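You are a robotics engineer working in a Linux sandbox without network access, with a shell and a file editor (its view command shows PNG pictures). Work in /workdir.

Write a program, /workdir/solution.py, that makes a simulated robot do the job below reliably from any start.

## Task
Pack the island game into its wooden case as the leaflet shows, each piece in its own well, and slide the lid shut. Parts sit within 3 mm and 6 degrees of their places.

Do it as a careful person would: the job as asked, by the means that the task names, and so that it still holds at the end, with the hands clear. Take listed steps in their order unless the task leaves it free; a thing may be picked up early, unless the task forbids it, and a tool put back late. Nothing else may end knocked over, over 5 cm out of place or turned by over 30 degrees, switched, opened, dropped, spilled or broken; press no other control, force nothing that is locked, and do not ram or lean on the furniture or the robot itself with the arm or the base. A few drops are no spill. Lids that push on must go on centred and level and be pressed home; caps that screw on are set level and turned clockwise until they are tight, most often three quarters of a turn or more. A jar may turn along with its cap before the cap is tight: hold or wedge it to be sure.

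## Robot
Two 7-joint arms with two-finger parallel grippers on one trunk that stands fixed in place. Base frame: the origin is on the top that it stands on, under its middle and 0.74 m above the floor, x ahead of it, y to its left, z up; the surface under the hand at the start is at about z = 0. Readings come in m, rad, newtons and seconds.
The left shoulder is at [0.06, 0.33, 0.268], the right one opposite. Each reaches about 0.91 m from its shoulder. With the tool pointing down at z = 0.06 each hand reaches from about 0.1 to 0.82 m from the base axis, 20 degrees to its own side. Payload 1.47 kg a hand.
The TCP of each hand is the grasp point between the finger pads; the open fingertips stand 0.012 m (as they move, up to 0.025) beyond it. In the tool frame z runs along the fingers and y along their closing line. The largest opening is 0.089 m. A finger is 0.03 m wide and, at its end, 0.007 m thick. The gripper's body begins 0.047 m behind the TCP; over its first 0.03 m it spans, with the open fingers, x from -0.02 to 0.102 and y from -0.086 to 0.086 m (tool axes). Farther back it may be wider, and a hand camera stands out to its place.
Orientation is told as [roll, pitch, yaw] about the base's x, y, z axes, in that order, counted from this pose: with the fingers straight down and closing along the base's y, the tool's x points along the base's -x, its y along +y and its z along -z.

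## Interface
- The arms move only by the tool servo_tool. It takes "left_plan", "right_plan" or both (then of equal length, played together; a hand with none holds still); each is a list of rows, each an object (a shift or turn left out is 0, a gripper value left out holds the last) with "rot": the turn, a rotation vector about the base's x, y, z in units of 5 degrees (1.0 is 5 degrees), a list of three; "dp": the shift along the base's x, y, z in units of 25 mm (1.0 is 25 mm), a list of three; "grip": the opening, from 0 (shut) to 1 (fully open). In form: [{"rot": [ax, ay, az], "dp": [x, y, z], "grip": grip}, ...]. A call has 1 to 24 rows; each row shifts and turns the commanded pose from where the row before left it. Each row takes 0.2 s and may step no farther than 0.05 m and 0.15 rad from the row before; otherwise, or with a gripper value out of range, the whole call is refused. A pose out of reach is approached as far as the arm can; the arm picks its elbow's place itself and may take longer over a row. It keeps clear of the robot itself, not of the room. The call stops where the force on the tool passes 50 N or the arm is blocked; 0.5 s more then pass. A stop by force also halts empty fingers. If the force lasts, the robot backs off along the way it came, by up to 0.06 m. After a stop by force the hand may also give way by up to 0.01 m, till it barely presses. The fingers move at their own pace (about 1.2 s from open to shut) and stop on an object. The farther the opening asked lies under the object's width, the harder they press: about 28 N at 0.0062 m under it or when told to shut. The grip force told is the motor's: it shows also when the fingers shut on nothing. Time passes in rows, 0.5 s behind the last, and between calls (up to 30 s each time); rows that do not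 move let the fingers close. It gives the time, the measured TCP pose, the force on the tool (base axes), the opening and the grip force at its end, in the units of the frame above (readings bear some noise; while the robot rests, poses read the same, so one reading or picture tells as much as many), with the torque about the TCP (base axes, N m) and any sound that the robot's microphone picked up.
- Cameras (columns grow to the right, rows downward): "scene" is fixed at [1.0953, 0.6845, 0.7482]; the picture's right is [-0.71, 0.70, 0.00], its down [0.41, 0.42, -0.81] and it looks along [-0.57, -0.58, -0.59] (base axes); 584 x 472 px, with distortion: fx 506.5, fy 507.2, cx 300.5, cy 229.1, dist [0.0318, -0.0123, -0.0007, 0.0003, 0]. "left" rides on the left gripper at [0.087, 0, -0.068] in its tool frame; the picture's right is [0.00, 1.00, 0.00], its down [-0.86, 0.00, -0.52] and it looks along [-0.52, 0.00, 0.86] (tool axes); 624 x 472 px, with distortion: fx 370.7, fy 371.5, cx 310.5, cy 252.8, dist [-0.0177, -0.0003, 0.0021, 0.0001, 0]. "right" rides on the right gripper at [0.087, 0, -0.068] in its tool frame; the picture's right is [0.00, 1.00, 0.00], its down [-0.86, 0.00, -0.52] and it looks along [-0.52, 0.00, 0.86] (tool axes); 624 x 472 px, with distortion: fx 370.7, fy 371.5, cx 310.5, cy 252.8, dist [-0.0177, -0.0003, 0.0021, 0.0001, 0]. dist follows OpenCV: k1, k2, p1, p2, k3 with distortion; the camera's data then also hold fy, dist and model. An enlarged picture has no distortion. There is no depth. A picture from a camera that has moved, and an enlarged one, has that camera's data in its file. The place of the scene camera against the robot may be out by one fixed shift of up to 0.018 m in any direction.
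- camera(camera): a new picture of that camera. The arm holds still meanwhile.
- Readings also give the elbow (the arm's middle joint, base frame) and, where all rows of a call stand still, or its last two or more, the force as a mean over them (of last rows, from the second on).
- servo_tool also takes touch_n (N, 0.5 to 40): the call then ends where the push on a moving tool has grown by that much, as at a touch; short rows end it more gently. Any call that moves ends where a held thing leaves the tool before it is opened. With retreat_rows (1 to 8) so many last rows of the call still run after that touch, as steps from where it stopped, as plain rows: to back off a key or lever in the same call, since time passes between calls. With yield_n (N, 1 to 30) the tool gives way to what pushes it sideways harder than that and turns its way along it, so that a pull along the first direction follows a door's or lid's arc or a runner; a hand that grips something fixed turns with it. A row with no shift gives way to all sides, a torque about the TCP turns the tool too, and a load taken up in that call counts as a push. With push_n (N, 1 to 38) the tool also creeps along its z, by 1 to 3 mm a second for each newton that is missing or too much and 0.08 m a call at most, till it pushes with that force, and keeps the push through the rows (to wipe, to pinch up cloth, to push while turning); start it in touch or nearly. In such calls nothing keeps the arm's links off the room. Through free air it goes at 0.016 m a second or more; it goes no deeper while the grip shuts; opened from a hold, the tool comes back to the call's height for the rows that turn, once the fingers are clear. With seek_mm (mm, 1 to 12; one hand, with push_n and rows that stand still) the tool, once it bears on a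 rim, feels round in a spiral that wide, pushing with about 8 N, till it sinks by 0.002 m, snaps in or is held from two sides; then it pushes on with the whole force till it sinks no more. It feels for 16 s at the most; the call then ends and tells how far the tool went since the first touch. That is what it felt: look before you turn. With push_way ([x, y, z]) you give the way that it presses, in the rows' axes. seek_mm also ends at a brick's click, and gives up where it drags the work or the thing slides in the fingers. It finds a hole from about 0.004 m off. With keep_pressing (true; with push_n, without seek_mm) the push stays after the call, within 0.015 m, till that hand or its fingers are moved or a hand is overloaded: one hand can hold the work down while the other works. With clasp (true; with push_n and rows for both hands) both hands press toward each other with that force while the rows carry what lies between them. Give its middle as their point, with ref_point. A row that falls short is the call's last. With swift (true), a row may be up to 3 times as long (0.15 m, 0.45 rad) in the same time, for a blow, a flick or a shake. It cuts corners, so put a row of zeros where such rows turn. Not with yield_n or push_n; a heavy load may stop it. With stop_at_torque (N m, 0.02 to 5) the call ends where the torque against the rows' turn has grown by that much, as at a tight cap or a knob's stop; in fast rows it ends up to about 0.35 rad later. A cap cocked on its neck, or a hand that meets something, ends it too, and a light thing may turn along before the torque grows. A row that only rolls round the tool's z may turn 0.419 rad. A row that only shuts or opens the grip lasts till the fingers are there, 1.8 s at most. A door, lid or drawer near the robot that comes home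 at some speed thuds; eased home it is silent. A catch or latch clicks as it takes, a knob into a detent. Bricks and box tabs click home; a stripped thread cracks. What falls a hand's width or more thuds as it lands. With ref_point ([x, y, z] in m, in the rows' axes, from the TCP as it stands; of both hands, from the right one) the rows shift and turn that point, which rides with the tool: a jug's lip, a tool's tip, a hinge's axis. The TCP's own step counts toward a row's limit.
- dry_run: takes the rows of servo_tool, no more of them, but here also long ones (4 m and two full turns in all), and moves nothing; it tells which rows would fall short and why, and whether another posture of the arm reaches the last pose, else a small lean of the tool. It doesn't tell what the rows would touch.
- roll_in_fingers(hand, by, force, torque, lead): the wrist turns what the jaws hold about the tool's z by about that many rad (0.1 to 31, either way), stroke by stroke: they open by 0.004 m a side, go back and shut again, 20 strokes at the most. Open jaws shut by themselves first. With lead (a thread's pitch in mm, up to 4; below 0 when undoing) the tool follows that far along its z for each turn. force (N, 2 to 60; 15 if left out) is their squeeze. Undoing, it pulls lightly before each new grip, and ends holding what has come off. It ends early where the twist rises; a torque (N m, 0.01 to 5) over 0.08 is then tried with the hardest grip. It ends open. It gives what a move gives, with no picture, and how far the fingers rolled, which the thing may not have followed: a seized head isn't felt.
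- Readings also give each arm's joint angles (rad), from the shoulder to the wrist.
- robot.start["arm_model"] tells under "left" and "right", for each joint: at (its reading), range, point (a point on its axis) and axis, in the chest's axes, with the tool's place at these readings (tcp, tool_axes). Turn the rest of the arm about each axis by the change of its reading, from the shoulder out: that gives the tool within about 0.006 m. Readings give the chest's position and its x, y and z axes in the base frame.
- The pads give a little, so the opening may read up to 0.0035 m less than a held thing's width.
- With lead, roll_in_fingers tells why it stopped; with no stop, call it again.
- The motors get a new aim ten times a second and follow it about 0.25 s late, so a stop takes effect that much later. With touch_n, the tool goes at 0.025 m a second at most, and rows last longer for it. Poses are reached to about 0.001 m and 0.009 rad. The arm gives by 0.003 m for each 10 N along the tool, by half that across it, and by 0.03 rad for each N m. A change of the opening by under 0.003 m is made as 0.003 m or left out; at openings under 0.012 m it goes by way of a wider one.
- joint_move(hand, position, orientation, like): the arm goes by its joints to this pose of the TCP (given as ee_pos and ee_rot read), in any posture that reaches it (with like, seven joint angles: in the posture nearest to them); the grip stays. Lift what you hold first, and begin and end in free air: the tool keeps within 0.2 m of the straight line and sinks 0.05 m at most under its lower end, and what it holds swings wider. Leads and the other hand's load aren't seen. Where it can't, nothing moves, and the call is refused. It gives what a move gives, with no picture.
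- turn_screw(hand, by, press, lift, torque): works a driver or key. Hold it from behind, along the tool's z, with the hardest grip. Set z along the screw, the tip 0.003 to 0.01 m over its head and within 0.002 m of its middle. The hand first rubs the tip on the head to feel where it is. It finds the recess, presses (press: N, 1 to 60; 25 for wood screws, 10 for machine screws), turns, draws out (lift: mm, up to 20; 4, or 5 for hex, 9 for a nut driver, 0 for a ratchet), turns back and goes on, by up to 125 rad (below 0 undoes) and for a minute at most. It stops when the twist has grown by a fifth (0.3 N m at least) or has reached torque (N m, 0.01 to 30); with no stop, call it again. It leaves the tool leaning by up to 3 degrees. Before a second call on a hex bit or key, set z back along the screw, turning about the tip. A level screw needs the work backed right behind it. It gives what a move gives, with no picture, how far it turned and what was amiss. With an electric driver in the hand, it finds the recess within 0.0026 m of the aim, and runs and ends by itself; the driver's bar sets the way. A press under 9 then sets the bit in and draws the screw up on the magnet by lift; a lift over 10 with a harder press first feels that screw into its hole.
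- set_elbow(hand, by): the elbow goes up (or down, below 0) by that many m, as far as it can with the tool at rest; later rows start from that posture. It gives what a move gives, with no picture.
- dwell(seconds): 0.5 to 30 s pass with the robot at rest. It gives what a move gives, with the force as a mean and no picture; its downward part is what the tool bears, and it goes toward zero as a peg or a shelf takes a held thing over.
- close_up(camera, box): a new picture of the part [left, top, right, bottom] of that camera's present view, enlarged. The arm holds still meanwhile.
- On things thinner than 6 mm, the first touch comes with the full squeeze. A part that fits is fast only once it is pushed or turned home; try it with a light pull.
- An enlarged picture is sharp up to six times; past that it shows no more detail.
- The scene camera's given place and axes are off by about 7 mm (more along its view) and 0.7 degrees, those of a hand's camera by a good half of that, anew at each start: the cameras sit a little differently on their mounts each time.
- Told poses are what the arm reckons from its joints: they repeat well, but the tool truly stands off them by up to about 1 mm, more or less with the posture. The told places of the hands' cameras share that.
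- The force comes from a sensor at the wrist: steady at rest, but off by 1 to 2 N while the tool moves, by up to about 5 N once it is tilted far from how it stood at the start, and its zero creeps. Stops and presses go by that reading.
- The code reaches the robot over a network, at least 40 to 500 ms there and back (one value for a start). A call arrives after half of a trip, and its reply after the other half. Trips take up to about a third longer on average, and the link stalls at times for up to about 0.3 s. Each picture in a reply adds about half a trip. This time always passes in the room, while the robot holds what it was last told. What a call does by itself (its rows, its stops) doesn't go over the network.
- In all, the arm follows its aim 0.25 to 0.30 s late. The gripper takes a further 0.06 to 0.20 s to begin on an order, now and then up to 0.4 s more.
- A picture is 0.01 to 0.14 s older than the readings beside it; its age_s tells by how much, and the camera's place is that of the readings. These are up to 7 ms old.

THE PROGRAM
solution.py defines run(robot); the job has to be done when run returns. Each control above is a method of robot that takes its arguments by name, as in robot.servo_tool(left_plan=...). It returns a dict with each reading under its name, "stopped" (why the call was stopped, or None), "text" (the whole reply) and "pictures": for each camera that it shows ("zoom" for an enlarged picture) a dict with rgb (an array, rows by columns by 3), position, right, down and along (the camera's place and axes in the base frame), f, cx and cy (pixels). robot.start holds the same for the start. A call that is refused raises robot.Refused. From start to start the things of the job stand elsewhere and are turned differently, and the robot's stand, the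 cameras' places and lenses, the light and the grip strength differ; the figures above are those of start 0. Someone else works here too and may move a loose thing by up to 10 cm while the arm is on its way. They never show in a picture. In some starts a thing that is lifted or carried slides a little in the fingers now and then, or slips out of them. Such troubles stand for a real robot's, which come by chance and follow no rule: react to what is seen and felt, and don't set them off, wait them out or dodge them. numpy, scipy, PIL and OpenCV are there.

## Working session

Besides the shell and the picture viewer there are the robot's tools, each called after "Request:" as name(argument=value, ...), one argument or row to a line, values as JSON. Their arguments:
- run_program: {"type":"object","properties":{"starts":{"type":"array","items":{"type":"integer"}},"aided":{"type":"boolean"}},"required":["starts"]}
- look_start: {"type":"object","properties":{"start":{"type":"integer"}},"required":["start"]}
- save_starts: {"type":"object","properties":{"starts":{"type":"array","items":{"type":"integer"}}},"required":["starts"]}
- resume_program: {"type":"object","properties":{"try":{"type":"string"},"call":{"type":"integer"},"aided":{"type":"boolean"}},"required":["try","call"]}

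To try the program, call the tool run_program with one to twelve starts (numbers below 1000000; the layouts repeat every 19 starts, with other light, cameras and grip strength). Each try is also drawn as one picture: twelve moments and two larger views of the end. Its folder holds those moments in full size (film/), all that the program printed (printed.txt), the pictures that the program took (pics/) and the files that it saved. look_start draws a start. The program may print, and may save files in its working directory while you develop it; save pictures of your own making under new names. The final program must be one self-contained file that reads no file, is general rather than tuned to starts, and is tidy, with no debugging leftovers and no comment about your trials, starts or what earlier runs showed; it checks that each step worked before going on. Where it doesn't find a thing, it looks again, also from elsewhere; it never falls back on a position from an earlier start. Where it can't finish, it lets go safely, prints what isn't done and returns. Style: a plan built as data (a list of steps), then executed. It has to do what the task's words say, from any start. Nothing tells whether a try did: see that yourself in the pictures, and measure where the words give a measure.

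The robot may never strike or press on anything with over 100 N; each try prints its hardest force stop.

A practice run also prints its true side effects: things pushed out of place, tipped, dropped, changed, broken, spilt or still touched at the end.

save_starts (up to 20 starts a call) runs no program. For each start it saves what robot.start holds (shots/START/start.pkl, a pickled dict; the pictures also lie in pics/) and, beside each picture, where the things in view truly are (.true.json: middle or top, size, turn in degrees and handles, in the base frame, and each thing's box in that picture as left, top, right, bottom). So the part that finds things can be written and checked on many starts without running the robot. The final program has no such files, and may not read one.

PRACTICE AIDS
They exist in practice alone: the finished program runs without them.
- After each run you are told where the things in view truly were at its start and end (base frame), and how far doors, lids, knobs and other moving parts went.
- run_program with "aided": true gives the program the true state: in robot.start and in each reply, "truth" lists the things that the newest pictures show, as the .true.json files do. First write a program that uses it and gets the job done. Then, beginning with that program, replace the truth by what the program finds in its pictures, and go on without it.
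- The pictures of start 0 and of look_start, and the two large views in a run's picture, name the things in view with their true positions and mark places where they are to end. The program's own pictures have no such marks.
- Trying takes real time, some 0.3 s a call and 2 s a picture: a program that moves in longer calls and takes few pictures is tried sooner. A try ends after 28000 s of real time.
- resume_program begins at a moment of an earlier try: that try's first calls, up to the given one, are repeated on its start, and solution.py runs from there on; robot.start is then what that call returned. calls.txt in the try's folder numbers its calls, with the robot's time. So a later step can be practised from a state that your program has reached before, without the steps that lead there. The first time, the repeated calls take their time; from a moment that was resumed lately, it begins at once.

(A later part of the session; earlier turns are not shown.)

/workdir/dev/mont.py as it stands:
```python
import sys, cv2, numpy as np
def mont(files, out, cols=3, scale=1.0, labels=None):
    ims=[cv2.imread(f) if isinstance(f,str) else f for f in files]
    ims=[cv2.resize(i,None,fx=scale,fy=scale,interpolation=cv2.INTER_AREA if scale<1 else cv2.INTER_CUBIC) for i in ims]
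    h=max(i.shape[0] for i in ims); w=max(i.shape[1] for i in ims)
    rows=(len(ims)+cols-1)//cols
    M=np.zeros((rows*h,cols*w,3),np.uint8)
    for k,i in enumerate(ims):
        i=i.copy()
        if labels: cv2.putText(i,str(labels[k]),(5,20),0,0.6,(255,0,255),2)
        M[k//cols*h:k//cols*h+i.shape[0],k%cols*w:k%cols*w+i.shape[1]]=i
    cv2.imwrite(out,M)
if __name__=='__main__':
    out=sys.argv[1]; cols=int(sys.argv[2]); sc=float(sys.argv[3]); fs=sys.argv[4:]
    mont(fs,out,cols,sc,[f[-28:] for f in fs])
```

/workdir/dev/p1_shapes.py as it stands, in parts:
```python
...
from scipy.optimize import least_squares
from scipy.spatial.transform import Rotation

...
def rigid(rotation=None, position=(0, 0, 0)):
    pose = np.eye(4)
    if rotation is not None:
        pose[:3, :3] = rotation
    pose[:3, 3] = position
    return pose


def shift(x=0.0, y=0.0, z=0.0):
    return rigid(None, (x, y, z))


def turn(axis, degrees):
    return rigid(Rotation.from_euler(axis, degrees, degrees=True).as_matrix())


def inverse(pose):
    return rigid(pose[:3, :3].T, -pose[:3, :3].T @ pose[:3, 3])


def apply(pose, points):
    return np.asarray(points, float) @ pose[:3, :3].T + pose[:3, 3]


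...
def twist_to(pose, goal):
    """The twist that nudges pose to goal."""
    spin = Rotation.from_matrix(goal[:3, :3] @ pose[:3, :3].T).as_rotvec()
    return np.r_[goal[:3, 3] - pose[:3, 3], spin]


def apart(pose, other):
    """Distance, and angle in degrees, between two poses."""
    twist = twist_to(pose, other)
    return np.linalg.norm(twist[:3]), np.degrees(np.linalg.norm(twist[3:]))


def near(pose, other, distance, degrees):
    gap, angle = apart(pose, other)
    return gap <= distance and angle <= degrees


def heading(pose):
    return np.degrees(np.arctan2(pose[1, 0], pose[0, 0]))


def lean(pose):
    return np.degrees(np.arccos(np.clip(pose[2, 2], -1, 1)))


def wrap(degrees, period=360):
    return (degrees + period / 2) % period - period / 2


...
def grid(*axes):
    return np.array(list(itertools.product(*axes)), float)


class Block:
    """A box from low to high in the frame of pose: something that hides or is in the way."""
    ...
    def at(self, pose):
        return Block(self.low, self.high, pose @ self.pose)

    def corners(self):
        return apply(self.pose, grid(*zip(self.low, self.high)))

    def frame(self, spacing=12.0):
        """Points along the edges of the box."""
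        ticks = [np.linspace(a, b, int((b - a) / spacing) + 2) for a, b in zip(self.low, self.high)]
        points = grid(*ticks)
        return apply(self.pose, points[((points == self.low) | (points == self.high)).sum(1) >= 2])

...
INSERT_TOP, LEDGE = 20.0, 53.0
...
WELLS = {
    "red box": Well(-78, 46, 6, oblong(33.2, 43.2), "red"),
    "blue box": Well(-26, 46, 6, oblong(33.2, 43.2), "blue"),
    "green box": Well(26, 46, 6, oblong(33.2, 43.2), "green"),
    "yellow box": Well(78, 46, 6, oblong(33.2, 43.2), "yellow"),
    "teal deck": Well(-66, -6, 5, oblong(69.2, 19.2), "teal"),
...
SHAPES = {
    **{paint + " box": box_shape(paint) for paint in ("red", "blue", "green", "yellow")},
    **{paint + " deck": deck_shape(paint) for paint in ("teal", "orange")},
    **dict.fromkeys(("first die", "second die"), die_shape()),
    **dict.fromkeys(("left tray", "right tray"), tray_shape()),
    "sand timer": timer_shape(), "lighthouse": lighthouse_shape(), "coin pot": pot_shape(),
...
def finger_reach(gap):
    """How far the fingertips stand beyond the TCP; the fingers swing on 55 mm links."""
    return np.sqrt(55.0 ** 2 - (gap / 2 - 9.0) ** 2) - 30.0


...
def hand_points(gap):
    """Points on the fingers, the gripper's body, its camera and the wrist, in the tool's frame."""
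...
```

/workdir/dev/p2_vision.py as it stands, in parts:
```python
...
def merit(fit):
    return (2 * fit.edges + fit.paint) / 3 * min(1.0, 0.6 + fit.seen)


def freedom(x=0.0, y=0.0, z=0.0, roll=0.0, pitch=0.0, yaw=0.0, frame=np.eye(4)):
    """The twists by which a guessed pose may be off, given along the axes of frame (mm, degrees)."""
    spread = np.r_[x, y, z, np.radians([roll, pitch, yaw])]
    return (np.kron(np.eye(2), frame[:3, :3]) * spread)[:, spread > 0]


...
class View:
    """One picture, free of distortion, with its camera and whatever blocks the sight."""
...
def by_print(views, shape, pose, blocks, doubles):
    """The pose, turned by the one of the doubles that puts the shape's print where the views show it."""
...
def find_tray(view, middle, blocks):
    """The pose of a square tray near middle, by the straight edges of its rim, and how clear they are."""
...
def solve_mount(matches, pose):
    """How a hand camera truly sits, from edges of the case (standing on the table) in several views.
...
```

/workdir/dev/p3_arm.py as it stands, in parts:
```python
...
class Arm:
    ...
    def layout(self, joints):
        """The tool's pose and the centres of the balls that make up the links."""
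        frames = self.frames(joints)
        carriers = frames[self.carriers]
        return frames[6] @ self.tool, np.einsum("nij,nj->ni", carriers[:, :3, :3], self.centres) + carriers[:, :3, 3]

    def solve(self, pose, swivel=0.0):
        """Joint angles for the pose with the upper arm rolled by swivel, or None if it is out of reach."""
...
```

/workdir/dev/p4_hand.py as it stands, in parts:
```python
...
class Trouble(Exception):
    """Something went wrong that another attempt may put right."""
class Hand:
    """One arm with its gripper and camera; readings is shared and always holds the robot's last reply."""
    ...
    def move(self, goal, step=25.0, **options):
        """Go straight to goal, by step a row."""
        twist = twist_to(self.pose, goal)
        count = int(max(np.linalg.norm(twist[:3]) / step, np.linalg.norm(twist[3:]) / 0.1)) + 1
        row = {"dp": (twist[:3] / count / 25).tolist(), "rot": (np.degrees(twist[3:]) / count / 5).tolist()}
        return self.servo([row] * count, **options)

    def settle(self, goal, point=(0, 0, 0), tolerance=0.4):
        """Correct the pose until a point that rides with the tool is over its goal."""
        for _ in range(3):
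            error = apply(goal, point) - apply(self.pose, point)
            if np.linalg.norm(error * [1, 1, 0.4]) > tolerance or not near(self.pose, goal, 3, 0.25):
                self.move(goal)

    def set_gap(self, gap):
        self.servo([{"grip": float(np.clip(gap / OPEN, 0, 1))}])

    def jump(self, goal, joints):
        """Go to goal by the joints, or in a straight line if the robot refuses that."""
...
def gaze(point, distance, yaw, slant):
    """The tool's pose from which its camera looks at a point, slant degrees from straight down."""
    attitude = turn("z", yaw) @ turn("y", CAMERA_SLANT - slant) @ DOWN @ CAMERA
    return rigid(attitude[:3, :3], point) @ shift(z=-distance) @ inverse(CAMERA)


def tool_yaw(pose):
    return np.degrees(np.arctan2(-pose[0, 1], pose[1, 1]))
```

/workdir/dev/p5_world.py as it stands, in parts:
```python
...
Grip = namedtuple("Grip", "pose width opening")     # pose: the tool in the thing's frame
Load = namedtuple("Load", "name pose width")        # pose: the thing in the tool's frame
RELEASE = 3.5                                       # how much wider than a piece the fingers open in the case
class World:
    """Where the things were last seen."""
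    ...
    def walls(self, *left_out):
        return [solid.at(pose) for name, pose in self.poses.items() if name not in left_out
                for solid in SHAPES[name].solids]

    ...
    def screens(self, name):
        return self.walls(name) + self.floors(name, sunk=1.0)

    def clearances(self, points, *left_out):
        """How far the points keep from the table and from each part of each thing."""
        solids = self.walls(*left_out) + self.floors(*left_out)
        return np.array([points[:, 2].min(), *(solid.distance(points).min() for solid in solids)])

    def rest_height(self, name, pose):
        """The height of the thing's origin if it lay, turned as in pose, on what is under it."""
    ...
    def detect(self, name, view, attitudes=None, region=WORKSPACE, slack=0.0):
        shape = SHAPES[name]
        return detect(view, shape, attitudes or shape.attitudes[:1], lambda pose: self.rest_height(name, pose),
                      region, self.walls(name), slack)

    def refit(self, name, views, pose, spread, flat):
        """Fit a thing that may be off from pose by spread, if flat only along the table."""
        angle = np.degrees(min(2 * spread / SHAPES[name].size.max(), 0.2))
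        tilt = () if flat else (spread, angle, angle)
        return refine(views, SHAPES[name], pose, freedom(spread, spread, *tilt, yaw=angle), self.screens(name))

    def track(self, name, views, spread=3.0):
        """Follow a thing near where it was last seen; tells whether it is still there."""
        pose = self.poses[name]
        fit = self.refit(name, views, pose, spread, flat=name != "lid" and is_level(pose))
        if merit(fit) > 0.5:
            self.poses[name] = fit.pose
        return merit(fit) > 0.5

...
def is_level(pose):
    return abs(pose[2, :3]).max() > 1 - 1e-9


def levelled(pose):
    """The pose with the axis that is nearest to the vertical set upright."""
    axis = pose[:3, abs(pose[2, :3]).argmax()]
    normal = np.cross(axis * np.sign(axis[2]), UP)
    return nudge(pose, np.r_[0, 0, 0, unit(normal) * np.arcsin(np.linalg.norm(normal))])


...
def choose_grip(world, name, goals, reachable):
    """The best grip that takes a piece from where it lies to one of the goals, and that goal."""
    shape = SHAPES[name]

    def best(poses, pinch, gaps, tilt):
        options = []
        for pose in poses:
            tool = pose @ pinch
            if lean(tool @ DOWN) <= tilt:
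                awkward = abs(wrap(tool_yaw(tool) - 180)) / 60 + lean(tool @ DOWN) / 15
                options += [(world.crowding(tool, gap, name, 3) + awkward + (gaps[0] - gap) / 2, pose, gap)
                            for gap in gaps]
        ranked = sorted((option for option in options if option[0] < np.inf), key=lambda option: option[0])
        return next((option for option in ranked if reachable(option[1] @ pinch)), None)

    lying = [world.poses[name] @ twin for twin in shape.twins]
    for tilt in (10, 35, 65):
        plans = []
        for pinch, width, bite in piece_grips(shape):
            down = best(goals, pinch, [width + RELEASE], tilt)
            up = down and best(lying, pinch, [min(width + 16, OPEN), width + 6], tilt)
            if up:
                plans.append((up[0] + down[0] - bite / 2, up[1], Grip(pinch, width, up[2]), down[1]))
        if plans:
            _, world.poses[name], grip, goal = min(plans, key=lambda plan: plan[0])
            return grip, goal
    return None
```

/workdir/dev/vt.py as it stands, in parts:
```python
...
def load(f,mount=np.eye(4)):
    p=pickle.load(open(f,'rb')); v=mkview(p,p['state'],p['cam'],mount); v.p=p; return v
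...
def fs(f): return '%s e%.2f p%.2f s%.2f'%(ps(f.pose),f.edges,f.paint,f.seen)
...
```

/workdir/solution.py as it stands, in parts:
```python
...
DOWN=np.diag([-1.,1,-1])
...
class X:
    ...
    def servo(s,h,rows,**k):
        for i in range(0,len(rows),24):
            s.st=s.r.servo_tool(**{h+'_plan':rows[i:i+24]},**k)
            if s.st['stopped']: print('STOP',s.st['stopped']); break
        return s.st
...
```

```bash
cd /workdir && python3 - <<'EOF'
f='dev/p5_world.py'; s=open(f).read()
s=s.replace("def best(poses, pinch, gaps, tilt):","def best(poses, pinch, gaps, tilt, yaw):").replace("tool_yaw(tool) - 180)) / 60","tool_yaw(tool) - yaw)) / 60")
s=s.replace("[width + RELEASE], tilt)","[width + RELEASE], tilt, 180)").replace("width + 6], tilt)","width + 6], tilt, tool_yaw(down[1] @ pinch))")
open(f,'w').write(s)
EOF
cat > dev/p6_job.py <<'EOF'
# ----------------------------------------------------------------------- job

FREE = 76.0                                          # height above which the way is clear
MIDDLE = np.array([480.0, 0.0, 0.0])                 # where both hands reach well
SWIVELS = (0.0, -0.3, 0.3, -0.6, 0.6, -0.9, 0.9)


class Worker:
    """Both hands and what they know: getting about, looking, taking and putting down."""

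    def __init__(self, robot):
        readings = dict(robot.start)
        self.left, self.right = (Hand(robot, name, readings) for name in ("left", "right"))
        self.world = World()
        self.poses = self.world.poses

    # Getting about

    def other(self, hand):
        return self.left if hand is self.right else self.right

    def nearer_hand(self, point):
        return self.left if point[1] > 80 else self.right

    def room(self, hand, joints):
        """How far the arm keeps from the leaflet and, less a margin, from the other arm."""
        tool, balls = hand.arm.layout(joints)
        other = self.other(hand)
        gaps = cdist(balls, other.arm.layout(other.joints)[1]) - hand.arm.radii[:, None] - other.arm.radii
        if "leaflet" not in self.poses:
            return gaps.min() - 30
        card = SHAPES["leaflet"].solids[0].at(self.poses["leaflet"])
        return min(gaps.min() - 30, (card.distance(balls) - hand.arm.radii).min(),
                   card.distance(apply(tool, hand_points(OPEN))).min())

    def posture(self, hand, poses, start=None):
        """Joint angles for the first pose that leave room on the way from start and at all the poses."""
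        best, most = None, 5.0
        for swivel in SWIVELS:
            postures = [hand.arm.solve(pose, swivel) for pose in poses]
            if all(joints is not None for joints in postures) and np.ptp(postures, axis=0).max() < 2:
                way = [] if start is None else np.linspace(start, postures[0], 9)[2:-1]
                room = min(self.room(hand, joints) for joints in [*way, *postures])
                if room > most:
                    best, most = postures[0], room
                if most > 35:
                    break
        return best

    def travel(self, hand, goal, *ahead):
        """Go through free air to goal, in a posture that also suits the poses ahead."""
        joints = self.posture(hand, [goal, *ahead], hand.joints)
        if joints is None:
            raise Trouble(f"the {hand.name} hand has no clear way")
        hand.jump(goal, joints)

    def raised(self, hand, tool, height=FREE):
        """The pose straight above tool at which the hand and its load are in free air."""
        lowest = apply(tool, hand_points(round(hand.gap)))[:, 2].min()
        if hand.load:
            lowest = min(lowest, *(solid.at(tool @ hand.load.pose).corners()[:, 2].min()
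                                   for solid in SHAPES[hand.load.name].solids))
        return shift(z=max(0.0, height - lowest)) @ tool

    def rise(self, hand):
        goal = self.raised(hand, hand.pose)
        if not near(goal, hand.pose, 3, 1):
            hand.move(goal, step=18)

    def park(self, hand):
        place = shift(480, 450 * hand.side, 260) @ turn("z", 180) @ DOWN
        if not near(hand.pose, place, 10, 5):
            self.rise(hand)
            self.travel(hand, place)

    def engage(self, hand):
        """Make way for this hand."""
        self.park(self.other(hand))
        self.rise(hand)
        return hand

    # Looking

    def look(self, hand, point, distance, yaw=180, slant=20):
        """A view of the point from about that side, or from as near to it as the arm gets."""
        self.engage(hand)
        for swing, tip in sorted(grid((0, -20, 20, -45, 45), (0, -15, 15, -30)).tolist(), key=np.linalg.norm):
            goal = self.raised(hand, gaze(point, distance, yaw + swing, slant + tip), FREE + 15)
            joints = self.posture(hand, [goal], hand.joints)
            if joints is not None:
                hand.jump(goal, joints)
                break
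        if not hand.load and hand.gap < OPEN - 5:
            hand.set_gap(OPEN)
        return hand.view()

    def vantages(self, last):
        """Wide views, first of the place where a thing was last seen, then of the whole table."""
        spots = [] if last is None else [last[:3, 3] * [1, 1, 0]]
        spots += sorted((MIDDLE + [0, y, 0] for y in (0, -320, 380)),
                        key=lambda spot: 0 if last is None else abs(spot[1] - last[1, 3]))
        for yaw, slant, distance in ((180, 12, 330), (110, 25, 400), (250, 25, 400)):
            for spot in spots:
                yield self.look(self.nearer_hand(spot), spot, distance, yaw, slant)

    def inspect(self, name, guess):
        """Look closely from three sides at what may be the thing, however it lies; tells whether it is."""
        shape, point = SHAPES[name], guess[:3, 3]
        views = [self.look(self.nearer_hand(point), point, 170 + shape.size.max() / 2, yaw, 32)
                 for yaw in (90, 270, 180)]
        region = Block(point - 35, point + 35)
        guesses = [guess] + [fit.pose for view in views
                             for fit in self.world.detect(name, view, shape.attitudes, region)[:2]]
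        fit = max((self.world.refit(name, views, pose, 4.0, False) for pose in guesses), key=merit)
        fit = max(fit, self.world.refit(name, views, fit.pose, 2.0, False), key=merit)
        if merit(fit) < 0.55:
            return False
        pose, flat = fit.pose, levelled(fit.pose)
        if name != "lid" and near(pose, flat, 1, 200 / shape.size.max()):
            pose, rest = flat, self.world.rest_height(name, flat)
            if abs(pose[2, 3] - rest) < 2.5:
                pose[2, 3] = rest
        self.poses[name] = by_print(views, shape, pose, self.world.screens(name), shape.doubles)
        return True

    def find(self, name):
        """Search for a thing that is not where it was, from one place after another."""
        last = self.poses.pop(name, None)
        for view in self.vantages(last):
            for fit in self.world.detect(name, view, SHAPES[name].attitudes)[:1]:
                if merit(fit) > 0.45 and self.inspect(name, fit.pose):
                    return
        raise Trouble(f"the {name} is nowhere to be seen")

    def spot(self, name, view, region=WORKSPACE, slack=0.0):
        """Note where the view shows the thing standing upright; tells whether it does."""
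        shape = SHAPES[name]
        for fit in self.world.detect(name, view, region=region, slack=slack)[:1]:
            if merit(fit) > 0.62:
                upright = [double for double in shape.doubles if lean(double) < 1]
                self.poses[name] = by_print([view], shape, fit.pose, self.world.screens(name), upright)
                return True
        return False

    def follow(self, name, view):
        """Bring a thing's pose up to date; tells whether it had stayed in its place."""
        before = self.poses[name]
        if self.world.track(name, [view]):
            return near(before, self.poses[name], 6, 12) or len(SHAPES[name].twins) > 12
        if not self.spot(name, view, Block(before[:3, 3] - 130, before[:3, 3] + 130)):
            self.find(name)
        return False

    # Taking and putting down

    def take(self, hand, name, grip):
        """Close the fingers on a thing, looking before each move whether it is still there."""
        self.engage(hand)
        tool = self.poses[name] @ grip.pose
        self.travel(hand, self.raised(hand, tool, FREE + 12), tool)
        hand.set_gap(grip.opening)
        if not self.follow(name, hand.view()):
            raise Trouble(f"the {name} has moved")
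        tool = self.poses[name] @ grip.pose
        hand.move(shift(z=hand.pose[2, 3] - tool[2, 3] - 8) @ tool)
        hand.move(tool, touch_n=5)
        if not near(hand.pose, tool, 3, 2):
            raise Trouble(f"something is in the way to the {name}")
        if not self.world.track(name, [hand.view()], 1.5) or not near(hand.pose, self.poses[name] @ grip.pose, 4, 20):
            raise Trouble(f"the {name} has moved")
        hand.set_gap(grip.width - 6 if name in WELLS else 0)
        if not -4 < hand.gap - grip.width < 2.5:
            hand.set_gap(grip.opening)
            raise Trouble(f"the fingers missed the {name}")
        offset = apply(inverse(hand.pose) @ self.poses[name] @ grip.pose, (0, 0, 0))
        hand.load = Load(name, shift(offset[0], 0, offset[2]) @ inverse(grip.pose), hand.gap)

    def check_load(self, hand):
        """Note where the held thing is, or that it is no longer held."""
        name, pose, width = hand.load
        self.poses[name] = hand.pose @ pose
        if hand.gap < width - 3:
            hand.load = None
            self.find(name)
            raise Trouble(f"the {name} slipped out of the fingers")

    def measure_load(self, hand, view):
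        """See how the held thing sits between the fingers, where it may have slid and turned."""
        self.check_load(hand)
        name, tool = hand.load.name, hand.pose
        steady, slid = (refine([view], SHAPES[name], self.poses[name], basis, self.world.screens(name))
                        for basis in (freedom(0.7, 0.3, frame=tool), freedom(3, 0.3, 4, pitch=8, frame=tool)))
        fit = slid if slid.edges > steady.edges + 0.12 and not near(slid.pose, steady.pose, 1.5, 3) else steady
        hand.load = hand.load._replace(pose=inverse(tool) @ fit.pose)
        self.poses[name] = fit.pose

    def release(self, hand, by):
        self.poses[hand.load.name] = hand.pose @ hand.load.pose
        hand.set_gap(hand.gap + by)
        hand.load = None

    def put_down(self, hand, goal):
        """Lower the held thing from free air onto its goal and let go of it."""
        name, tool = hand.load.name, goal @ inverse(hand.load.pose)
        hand.move(shift(z=5) @ tool, touch_n=4)
        if near(hand.pose, tool, 7, 3):
            hand.move(shift(z=-2) @ tool, step=2, touch_n=3)
        self.check_load(hand)
        self.release(hand, 10)
        self.poses[name] = goal
        self.rise(hand)

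    def swing(self, hand, name, hold, goal, lifts):
        """Tool poses that lift a big thing, take it over goal and turn it there; None if there is no such way."""
        start = self.poses[name]
        outline = np.vstack([solid.frame() for solid in SHAPES[name].solids])
        short = wrap(heading(goal) - heading(start))
        for angle, lift in itertools.product((short, short - np.copysign(360, short)), lifts):
            places = [(spot, 0) for spot in np.linspace(start[:2, 3], goal[:2, 3], 3)]
            places += [(goal[:2, 3], part) for part in np.linspace(0, angle, int(abs(angle) / 25) + 2)[1:]]
            poses = [shift(*spot, lift) @ turn("z", heading(start) + part) for spot, part in places]
            tools = [pose @ inverse(hold) for pose in [start, *poses, goal]]
            if (all(self.world.clearances(apply(pose, outline), name)[1:].min() > 8 for pose in poses[1:])
                    and all(self.posture(hand, pair) is not None for pair in zip(tools, tools[1:]))):
                return tools[1:-1]
        return None

    def carry(self, name, grips, hands, goal, lifts):
        """Take a big thing by the handiest of the grips and bring it over goal; returns the hand that holds it."""
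        for hand in hands:
            self.engage(hand)
            plans = [(self.swing(hand, name, inverse(grip.pose), goal, lifts), grip) for grip in grips]
            plans = [(max(np.linalg.norm(tool[:2, 3] - hand.arm.shoulder[:2]) for tool in tools) + 30 * len(tools),
                      grip) for tools, grip in plans if tools]
            if plans:
                break
        else:
            raise Trouble(f"there is no way to carry the {name}")
        self.take(hand, name, min(plans, key=lambda plan: plan[0])[1])
        tools = self.swing(hand, name, hand.load.pose, goal, lifts)
        if tools is None:
            raise Trouble(f"there is no way to carry the {name}")
        hand.move(tools[0], step=8)
        for tool in tools[1:]:
            self.check_load(hand)
            self.travel(hand, tool)
        self.check_load(hand)
        return hand


class Packer(Worker):
    """The steps of the job."""

    def find_case(self):
        if not any(self.spot("case", view, slack=6.0) for view in self.vantages(None)):
            raise Trouble("the case is nowhere to be seen")

    def calibrate(self, side):
        """Work out how a hand's camera truly sits, from three views of the case."""
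        hand, matches = getattr(self, side), []
        for yaw in (90, 270, 180):
            view = self.look(hand, apply(self.poses["case"], (0, 0, 30)), 250, yaw, 25)
            fit = self.world.refit("case", [view], self.poses["case"], 6.0, False)
            if fit.edges < 0.7 and self.spot("case", view, slack=6.0):
                fit = self.world.refit("case", [view], self.poses["case"], 3.0, False)
            if fit.edges < 0.7:
                self.find_case()
                raise Trouble("the case has moved")
            matches += fit.matches
        mount, self.poses["case"], misfit = solve_mount(matches, self.poses["case"])
        if misfit > 0.8:
            raise Trouble(f"the views of the {side} camera do not agree")
        hand.mount = mount

    def find_leaflet(self):
        for yaw in (180, 160, 200):
            if self.spot("leaflet", self.look(self.right, (250, 0, 90), 480, yaw, 45)):
                return
        raise Trouble("the leaflet is nowhere to be seen")

    def survey(self, side, names):
        """Find the tray on one side and the things on it."""
        hand, tray = getattr(self, side), side + " tray"
        middle = np.array([MIDDLE[0], self.poses["case"][1, 3] + 320 * hand.side, 0])
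        for distance, yaw in ((430, 180), (380, 140), (380, 220)):
            view = self.look(hand, middle, distance, yaw, 10)
            for name in names:
                if name not in self.poses:
                    self.spot(name, view, slack=3.0 * (name == "lid"))
            pose, clearness = find_tray(view, middle, self.world.walls(tray))
            if tray not in self.poses and clearness > 0.68:
                self.poses[tray], middle = pose, pose[:3, 3]
            if all(name in self.poses for name in [tray, *names]):
                break
        for name in names:
            if name not in self.poses:
                self.find(name)
            elif name in WELLS:
                self.poses[name][2, 3] = self.world.rest_height(name, self.poses[name])

    def case_trouble(self, pose):
        """How much room and reach would be missing if the case stood at pose."""
        outline = apply(pose, Block((-120, -85, 3), (120, 85, 64)).frame())
        lid_way = apply(pose, Block((-130, -125, 60), (370, 125, 100)).frame())
        far_well, handle = apply(pose, [(89, 0, 0), (360, 0, 0)])
        return (np.maximum(10 - self.world.clearances(outline, "case")[1:], 0).max() * 10
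                + np.maximum(-self.world.clearances(lid_way, "case"), 0).max()
                + sum(max(np.linalg.norm(point[:2] - hand.arm.shoulder[:2]) - 650, 0)
                      for hand, point in ((self.right, far_well), (self.left, handle), (self.left, pose[:3, 3]))))

    def arrange_case(self):
        """Stand the case between the trays with its open end to the left, where the lid has room to slide in."""
        case = self.poses["case"]
        goal = min((shift(x, y) @ turn("z", 90) for x, y in grid(range(440, 521, 20), range(-140, 141, 7))),
                   key=lambda pose: self.case_trouble(pose) + np.linalg.norm(pose[:3, 3] - MIDDLE) / 20)
        if is_level(case) and abs(wrap(heading(case) - 90)) < 15 \
                and self.case_trouble(case) < self.case_trouble(goal) + 1 + 60 * near(case, goal, 6, 3):
            return
        grips = [Grip(turn("z", side) @ shift(0, 81, 26 + finger_reach(8)) @ turn("z", flip) @ DOWN, 8, 30)
                 for side in (0, 180) for flip in (0, 180)]
        hand = self.left if case[1, 3] + goal[1, 3] > 0 else self.right
        hand = self.carry("case", grips, [hand, self.other(hand)], goal, (10, 28, 45, 62))
        self.put_down(hand, goal)
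        if not self.follow("case", self.look(hand, apply(goal, (0, 0, 30)), 250)):
            raise Trouble("the case does not stand where it should")

    def seat_error(self, name, pose):
        """How far, and by what angle, the pose is from sitting in the piece's well."""
        seat = self.world.seat(name)
        if len(SHAPES[name].twins) > 12:
            return apart(pose, seat)[0], lean(pose)
        return min(apart(pose @ twin, seat) for twin in SHAPES[name].twins)

    def insert(self, hand, twin):
        """Bring the held piece over its well, lower it and feel it in; tells whether it went down."""
        name = hand.load.name
        depth = INSERT_TOP - WELLS[name].floor

        def seated_tool():
            return self.world.seat(name) @ twin @ inverse(hand.load.pose)

        self.rise(hand)
        self.check_load(hand)
        self.travel(hand, self.raised(hand, seated_tool()), seated_tool())
        view = hand.view()
        self.measure_load(hand, view)
        if not self.follow("case", view):
            return False
        tool = seated_tool()
        foot = apply(inverse(tool) @ self.world.seat(name), (0, 0, -SHAPES[name].size[2] / 2))
        inward = self.poses["case"][:3, 1] * 2.5 * (WELLS[name].y < -40)
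        hand.move(shift(*inward) @ self.raised(hand, tool, FREE - 6))
        if hand.move(shift(z=depth + 2.5) @ tool, touch_n=4) is None:
            hand.settle(shift(z=depth + 2) @ tool, foot)
            hand.move(shift(z=-1) @ tool, step=2.5, touch_n=3)
        self.check_load(hand)
        if 3 < hand.pose[2, 3] - tool[2, 3] < depth + 5:
            hand.servo([{}] * 3, push_n=6, seek_mm=3)
            self.check_load(hand)
        return hand.pose[2, 3] - tool[2, 3] < depth / 2

    def pack(self, name):
        """Put a piece into its well."""
        hand = next((hand for hand in (self.left, self.right) if hand.load), None)
        if hand is None:
            if name not in self.poses:
                self.find(name)
            hand = self.engage(self.nearer_hand(self.poses[name][:3, 3]))
            seats = [self.world.seat(name) @ twin for twin in SHAPES[name].twins]
            grip, goal = choose_grip(self.world, name, seats, lambda tool: self.posture(hand, [tool]) is not None)
            self.twin = inverse(self.world.seat(name)) @ goal
            self.take(hand, name, grip)
        if not any(self.insert(hand, self.twin) for _ in range(3)):
            raise Trouble(f"the {name} does not go into its well")
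        self.release(hand, RELEASE)
        self.rise(hand)
        self.poses[name] = self.world.seat(name)
        hand.set_gap(OPEN)
        view = hand.view()
        self.world.track("case", [view], 1.0)
        self.world.track(name, [view], 1.0)
EOF
cat > dev/p7_plan.py <<'EOF'
# ---------------------------------------------------------------------- plan

Step = namedtuple("Step", "aim action arguments")
ATTEMPTS = 6

PLAN = [
    Step("find the case", Packer.find_case, ()),
    Step("check the right camera against the case", Packer.calibrate, ("right",)),
    Step("find the leaflet", Packer.find_leaflet, ()),
    Step("find the things on the right", Packer.survey,
         ("right", ("red box", "blue box", "green box", "yellow box", "teal deck", "orange deck", "sand timer",
                    "lighthouse", "first die"))),
    Step("check the left camera against the case", Packer.calibrate, ("left",)),
    Step("find the things on the left", Packer.survey, ("left", ("lid", "coin pot", "second die"))),
    Step("stand the case so that the lid can slide in", Packer.arrange_case, ()),
    *[Step(f"put the {name} into its well", Packer.pack, (name,)) for name in WELLS],
]


def run(robot):
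    packer = Packer(robot)
    for number, step in enumerate(PLAN):
        for _ in range(ATTEMPTS):
            try:
                step.action(packer, *step.arguments)
                break
            except (Trouble, robot.Refused) as trouble:
                print(f"Trying to {step.aim}: {trouble}.")
        else:
            print("Not done: " + "; ".join(step.aim for step in PLAN[number:]) + ".")
            return
    print("The game is packed and the lid is shut.")
EOF
cat > dev/debug.py <<'EOF'
# ---- dev only
import pickle as _pk, time as _tm, traceback as _tb, contextlib as _cl
np.set_printoptions(suppress=True,linewidth=200)
def _ps(p): return '(%.1f %.1f %.1f y%.1f l%.1f)'%(*p[:3,3],heading(p),lean(p))
def _ts(p): return '(%.1f %.1f %.1f y%.1f l%.1f)'%(*p[:3,3],tool_yaw(p),lean(p@DOWN))
def _s(x):
    if isinstance(x,Fit): return '%s e%.2f p%.2f s%.2f m%.2f'%(_ps(x.pose),x.edges,x.paint,x.seen,merit(x))
    if isinstance(x,np.ndarray) and x.shape==(4,4): return _ts(x) if x[2,2]<-.3 else _ps(x)
    if isinstance(x,np.ndarray): return str(x.round(2)) if x.size<9 else 'arr'
    if isinstance(x,Hand): return x.name
    if isinstance(x,View): return 'V%s'%getattr(x,'n','?')
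    if isinstance(x,(list,tuple)): return '['+' '.join(_s(k) for k in x[:4])+']'
    if isinstance(x,float): return '%.2f'%x
    if isinstance(x,(Block,Shape,Worker,World)) or callable(x): return ''
    return str(x)[:110]
_D=[0]; _CALLS=[]; _PK=[None]
def _wrap(o,n,pre=False):
    f=o[n] if isinstance(o,dict) else getattr(o,n,None)
    if f is None: return
    def g(*a,**k):
        t=' '.join(x for x in map(_s,a) if x)
        if a and isinstance(a[0],Worker): _PK[0]=a[0]
        if pre: print(' '*_D[0]+'>',n,t)
        _D[0]+=1
        try: r=f(*a,**k)
        finally: _D[0]-=1
        if not pre: print(' '*_D[0]+n,t,'=>',_s(r))
        elif r is not None: print(' '*_D[0]+'<',n,_s(r))
        return r
    o.__setitem__(n,g) if isinstance(o,dict) else setattr(o,n,g)
for _c in (Worker,Packer):
    for _n,_f in list(vars(_c).items()):
        if callable(_f) and _n not in ('__init__','other','nearer_hand','room','posture','raised','rise','engage','park','travel','case_trouble','check_load','vantages','swing','look','seat_error','reaches','holder','lid_place','is_seated','lid_offset'): _wrap(_c,_n,True)
for _n in ('detect','refit'): _wrap(World,_n)
for _n in ('solve_mount','find_tray','choose_grip'):
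    def _mk(n,f):
        def g(*a,**k):
            r=f(*a,**k); print(' '*_D[0]+n,'=>',_s(r) if n!='solve_mount' else ((twist_to(np.eye(4),r[0])*[1,1,1,57.3,57.3,57.3]).round(2),_s(r[1:]))); return r
        return g
    globals()[_n]=_mk(_n,globals()[_n])
_rf=refine
def refine(*a,**k):
    r=_rf(*a,**k)
    import sys
    f=sys._getframe(1)
    while f.f_code.co_name.startswith('<'): f=f.f_back
    if f.f_code.co_name not in ('detect','refit'): print(' '*_D[0]+'refine',_s(a[0]),_s(a[2]),'=>',_s(r))
    return r
_vi=View.__init__
def _vinit(s,p,*a,**k): _vi(s,p,*a,**k); s.n=len(_CALLS)
View.__init__=_vinit
class _Rec:
    def __init__(s,r): s.r=r; s.start=r.start; s.Refused=r.Refused
    def __getattr__(s,n):
        def g(**k):
            try: r=getattr(s.r,n)(**k)
            except s.r.Refused as e: print(' '*_D[0]+'REFUSED',n,e); _CALLS.append((n,k,None,None)); raise
            r=dict(r); P=_PK[0]
            _CALLS.append((n,k,r,P and dict(poses={a:b.copy() for a,b in P.poses.items()},hands={h.name:(h.mount,h.gains,h.load and tuple(h.load)) for h in (P.left,P.right)})))
            h=k.get('hand') or ('left' if 'left_plan' in k else 'right' if 'right_plan' in k else None)
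            if h:
                p=rigid(Rotation.from_euler('xyz',r[h+'_ee_rot']).as_matrix(),1000*np.array(r[h+'_ee_pos']))@DOWN
                o={a:b for a,b in k.items() if a not in('hand','position','orientation','like',h+'_plan')}
                print(' '*_D[0]+'#%d t%.0f %s %s'%(len(_CALLS),r['time_s'],h[0],n[0]),_ts(p),'F',*r[h+'_contact_force'],'T',*r[h+'_torque'],'g%.1f/%.0f'%(1000*r[h+'_finger_gap'],r[h+'_grasp_force']),'q3 %.2f'%r[h+'_joint angles'][2],o or '',(r['stopped'] or '')[15:90].split(';')[0],*[l for l in r['text'].split('\n') if 'sound' in l or 'heard' in l])
            return r
        return g
def _restore(P,snap):
    P.poses.update(snap['poses'])
    for h in (P.left,P.right):
        h.mount,h.gains,l=snap['hands'][h.name]; h.load=l and Load(*l)
_run=globals().get('experiment',run)
def run(robot):
    import io
    o=io.StringIO(); t=_tm.process_time()
    with _cl.redirect_stdout(o):
        try: _run(_Rec(robot))
        except Exception: _tb.print_exc(file=o); print('CRASH')
    open('log.txt','w').write(o.getvalue())
    _pk.dump((dict(robot.start),_CALLS),open('calls.pkl','wb'))
    print('\n'.join(l[:200] for l in o.getvalue().split('\n') if l.startswith(('Trying','Not done','The game','CRASH'))),'cpu %.0f'%(_tm.process_time()-t))
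EOF
cat > dev/build.sh <<'EOF'
#!/bin/bash
# build.sh [final | experiment.py]
cd /workdir
python3 - "$@" <<'PY'
import glob,sys
parts=sorted(glob.glob('dev/p[1-7]_*.py'))
if sys.argv[1:]!=['final']: parts+=sys.argv[1:]+['dev/debug.py']
s='\n\n\n'.join(open(f).read().strip('\n') for f in parts)+'\n'
compile(s,'solution.py','exec'); open('solution.py','w').write(s); print(s.count('\n'),'lines')
PY
EOF
chmod +x dev/build.sh; sed -i 's/^from scipy.spatial.transform/from scipy.spatial.distance import cdist\nfrom scipy.spatial.transform/' dev/p1_shapes.py
cat > dev/e5.py <<'EOF'
def experiment(robot):
    P=Packer(robot)
    for st in PLAN[:7]:
        for k in range(2):
            try: st.action(P,*st.arguments); break
            except Trouble as e: print('Trying',st.aim,e)
    for k,v in P.poses.items(): print('POSE',k,_ps(v))
EOF
dev/build.sh dev/e5.py
cat > dev/t15.py <<'EOF'
exec(open('dev/vt.py').read())
m=pickle.load(open('dev/m4r.pkl','rb')); W=World()
for n in ('leaflet','arm4'):
    v=load('runs/006_start4/%s.pkl'%n,m); t=time.time()
    for f in W.detect('leaflet',v): print(fs(f),merit(f))
    print(time.time()-t)
EOF
python3 dev/t15.py; df -h /workdir | tail -1
```

```text
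1609 lines
[220.81 -31.17   0.  ] yaw 86.86 lean 0.0 e0.61 p0.73 s0.86 0.6462935271340512
[196.09  90.13   0.  ] yaw 118.82 lean 0.0 e0.28 p0.60 s0.87 0.38683625571850094
[ 139.95 -245.23    0.  ] yaw 41.55 lean 0.0 e0.26 p0.61 s0.75 0.38056669488655753
[134.22 -23.59   0.  ] yaw 9.75 lean 0.0 e0.25 p0.63 s1.00 0.38035338722993095
[ 158.69 -144.24    0.  ] yaw -171.58 lean 0.0 e0.24 p0.63 s0.76 0.3733476506601046
[ 145.13 -101.35    0.  ] yaw 150.10 lean 0.0 e0.27 p0.57 s0.91 0.3698708958164105
0.2977874279022217
[232.36 -23.79   0.  ] yaw 89.38 lean 0.0 e0.89 p0.74 s0.49 0.8362462251405814
[  87.57 -152.98   -0.  ] yaw 168.28 lean 0.0 e0.38 p0.62 s0.42 0.4629843817203681
[144.04 -65.02   0.  ] yaw 128.69 lean 0.0 e0.23 p0.62 s0.38 0.3519268216863666
[ 247.45 -420.76    0.  ] yaw 40.59 lean 0.0 e0.23 p0.63 s0.35 0.3446313961569151
[ 182.58 -157.07    0.  ] yaw 60.53 lean 0.0 e0.22 p0.57 s0.34 0.31862414515060505
[172.5  -23.02   0.  ] yaw 169.28 lean 0.0 e0.20 p0.54 s0.56 0.31089331441638707
0.26006245613098145
/dev/vda        252G  1.7G   80G   3% /dev/p2_vision.py:279: RuntimeWarning: invalid value encountered in divide
  score = ((view.lookup(spots["paint"], pixels) - 0.3 - 0.7 * spill) * framed) @ areas / np.sqrt(areas.sum())
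```

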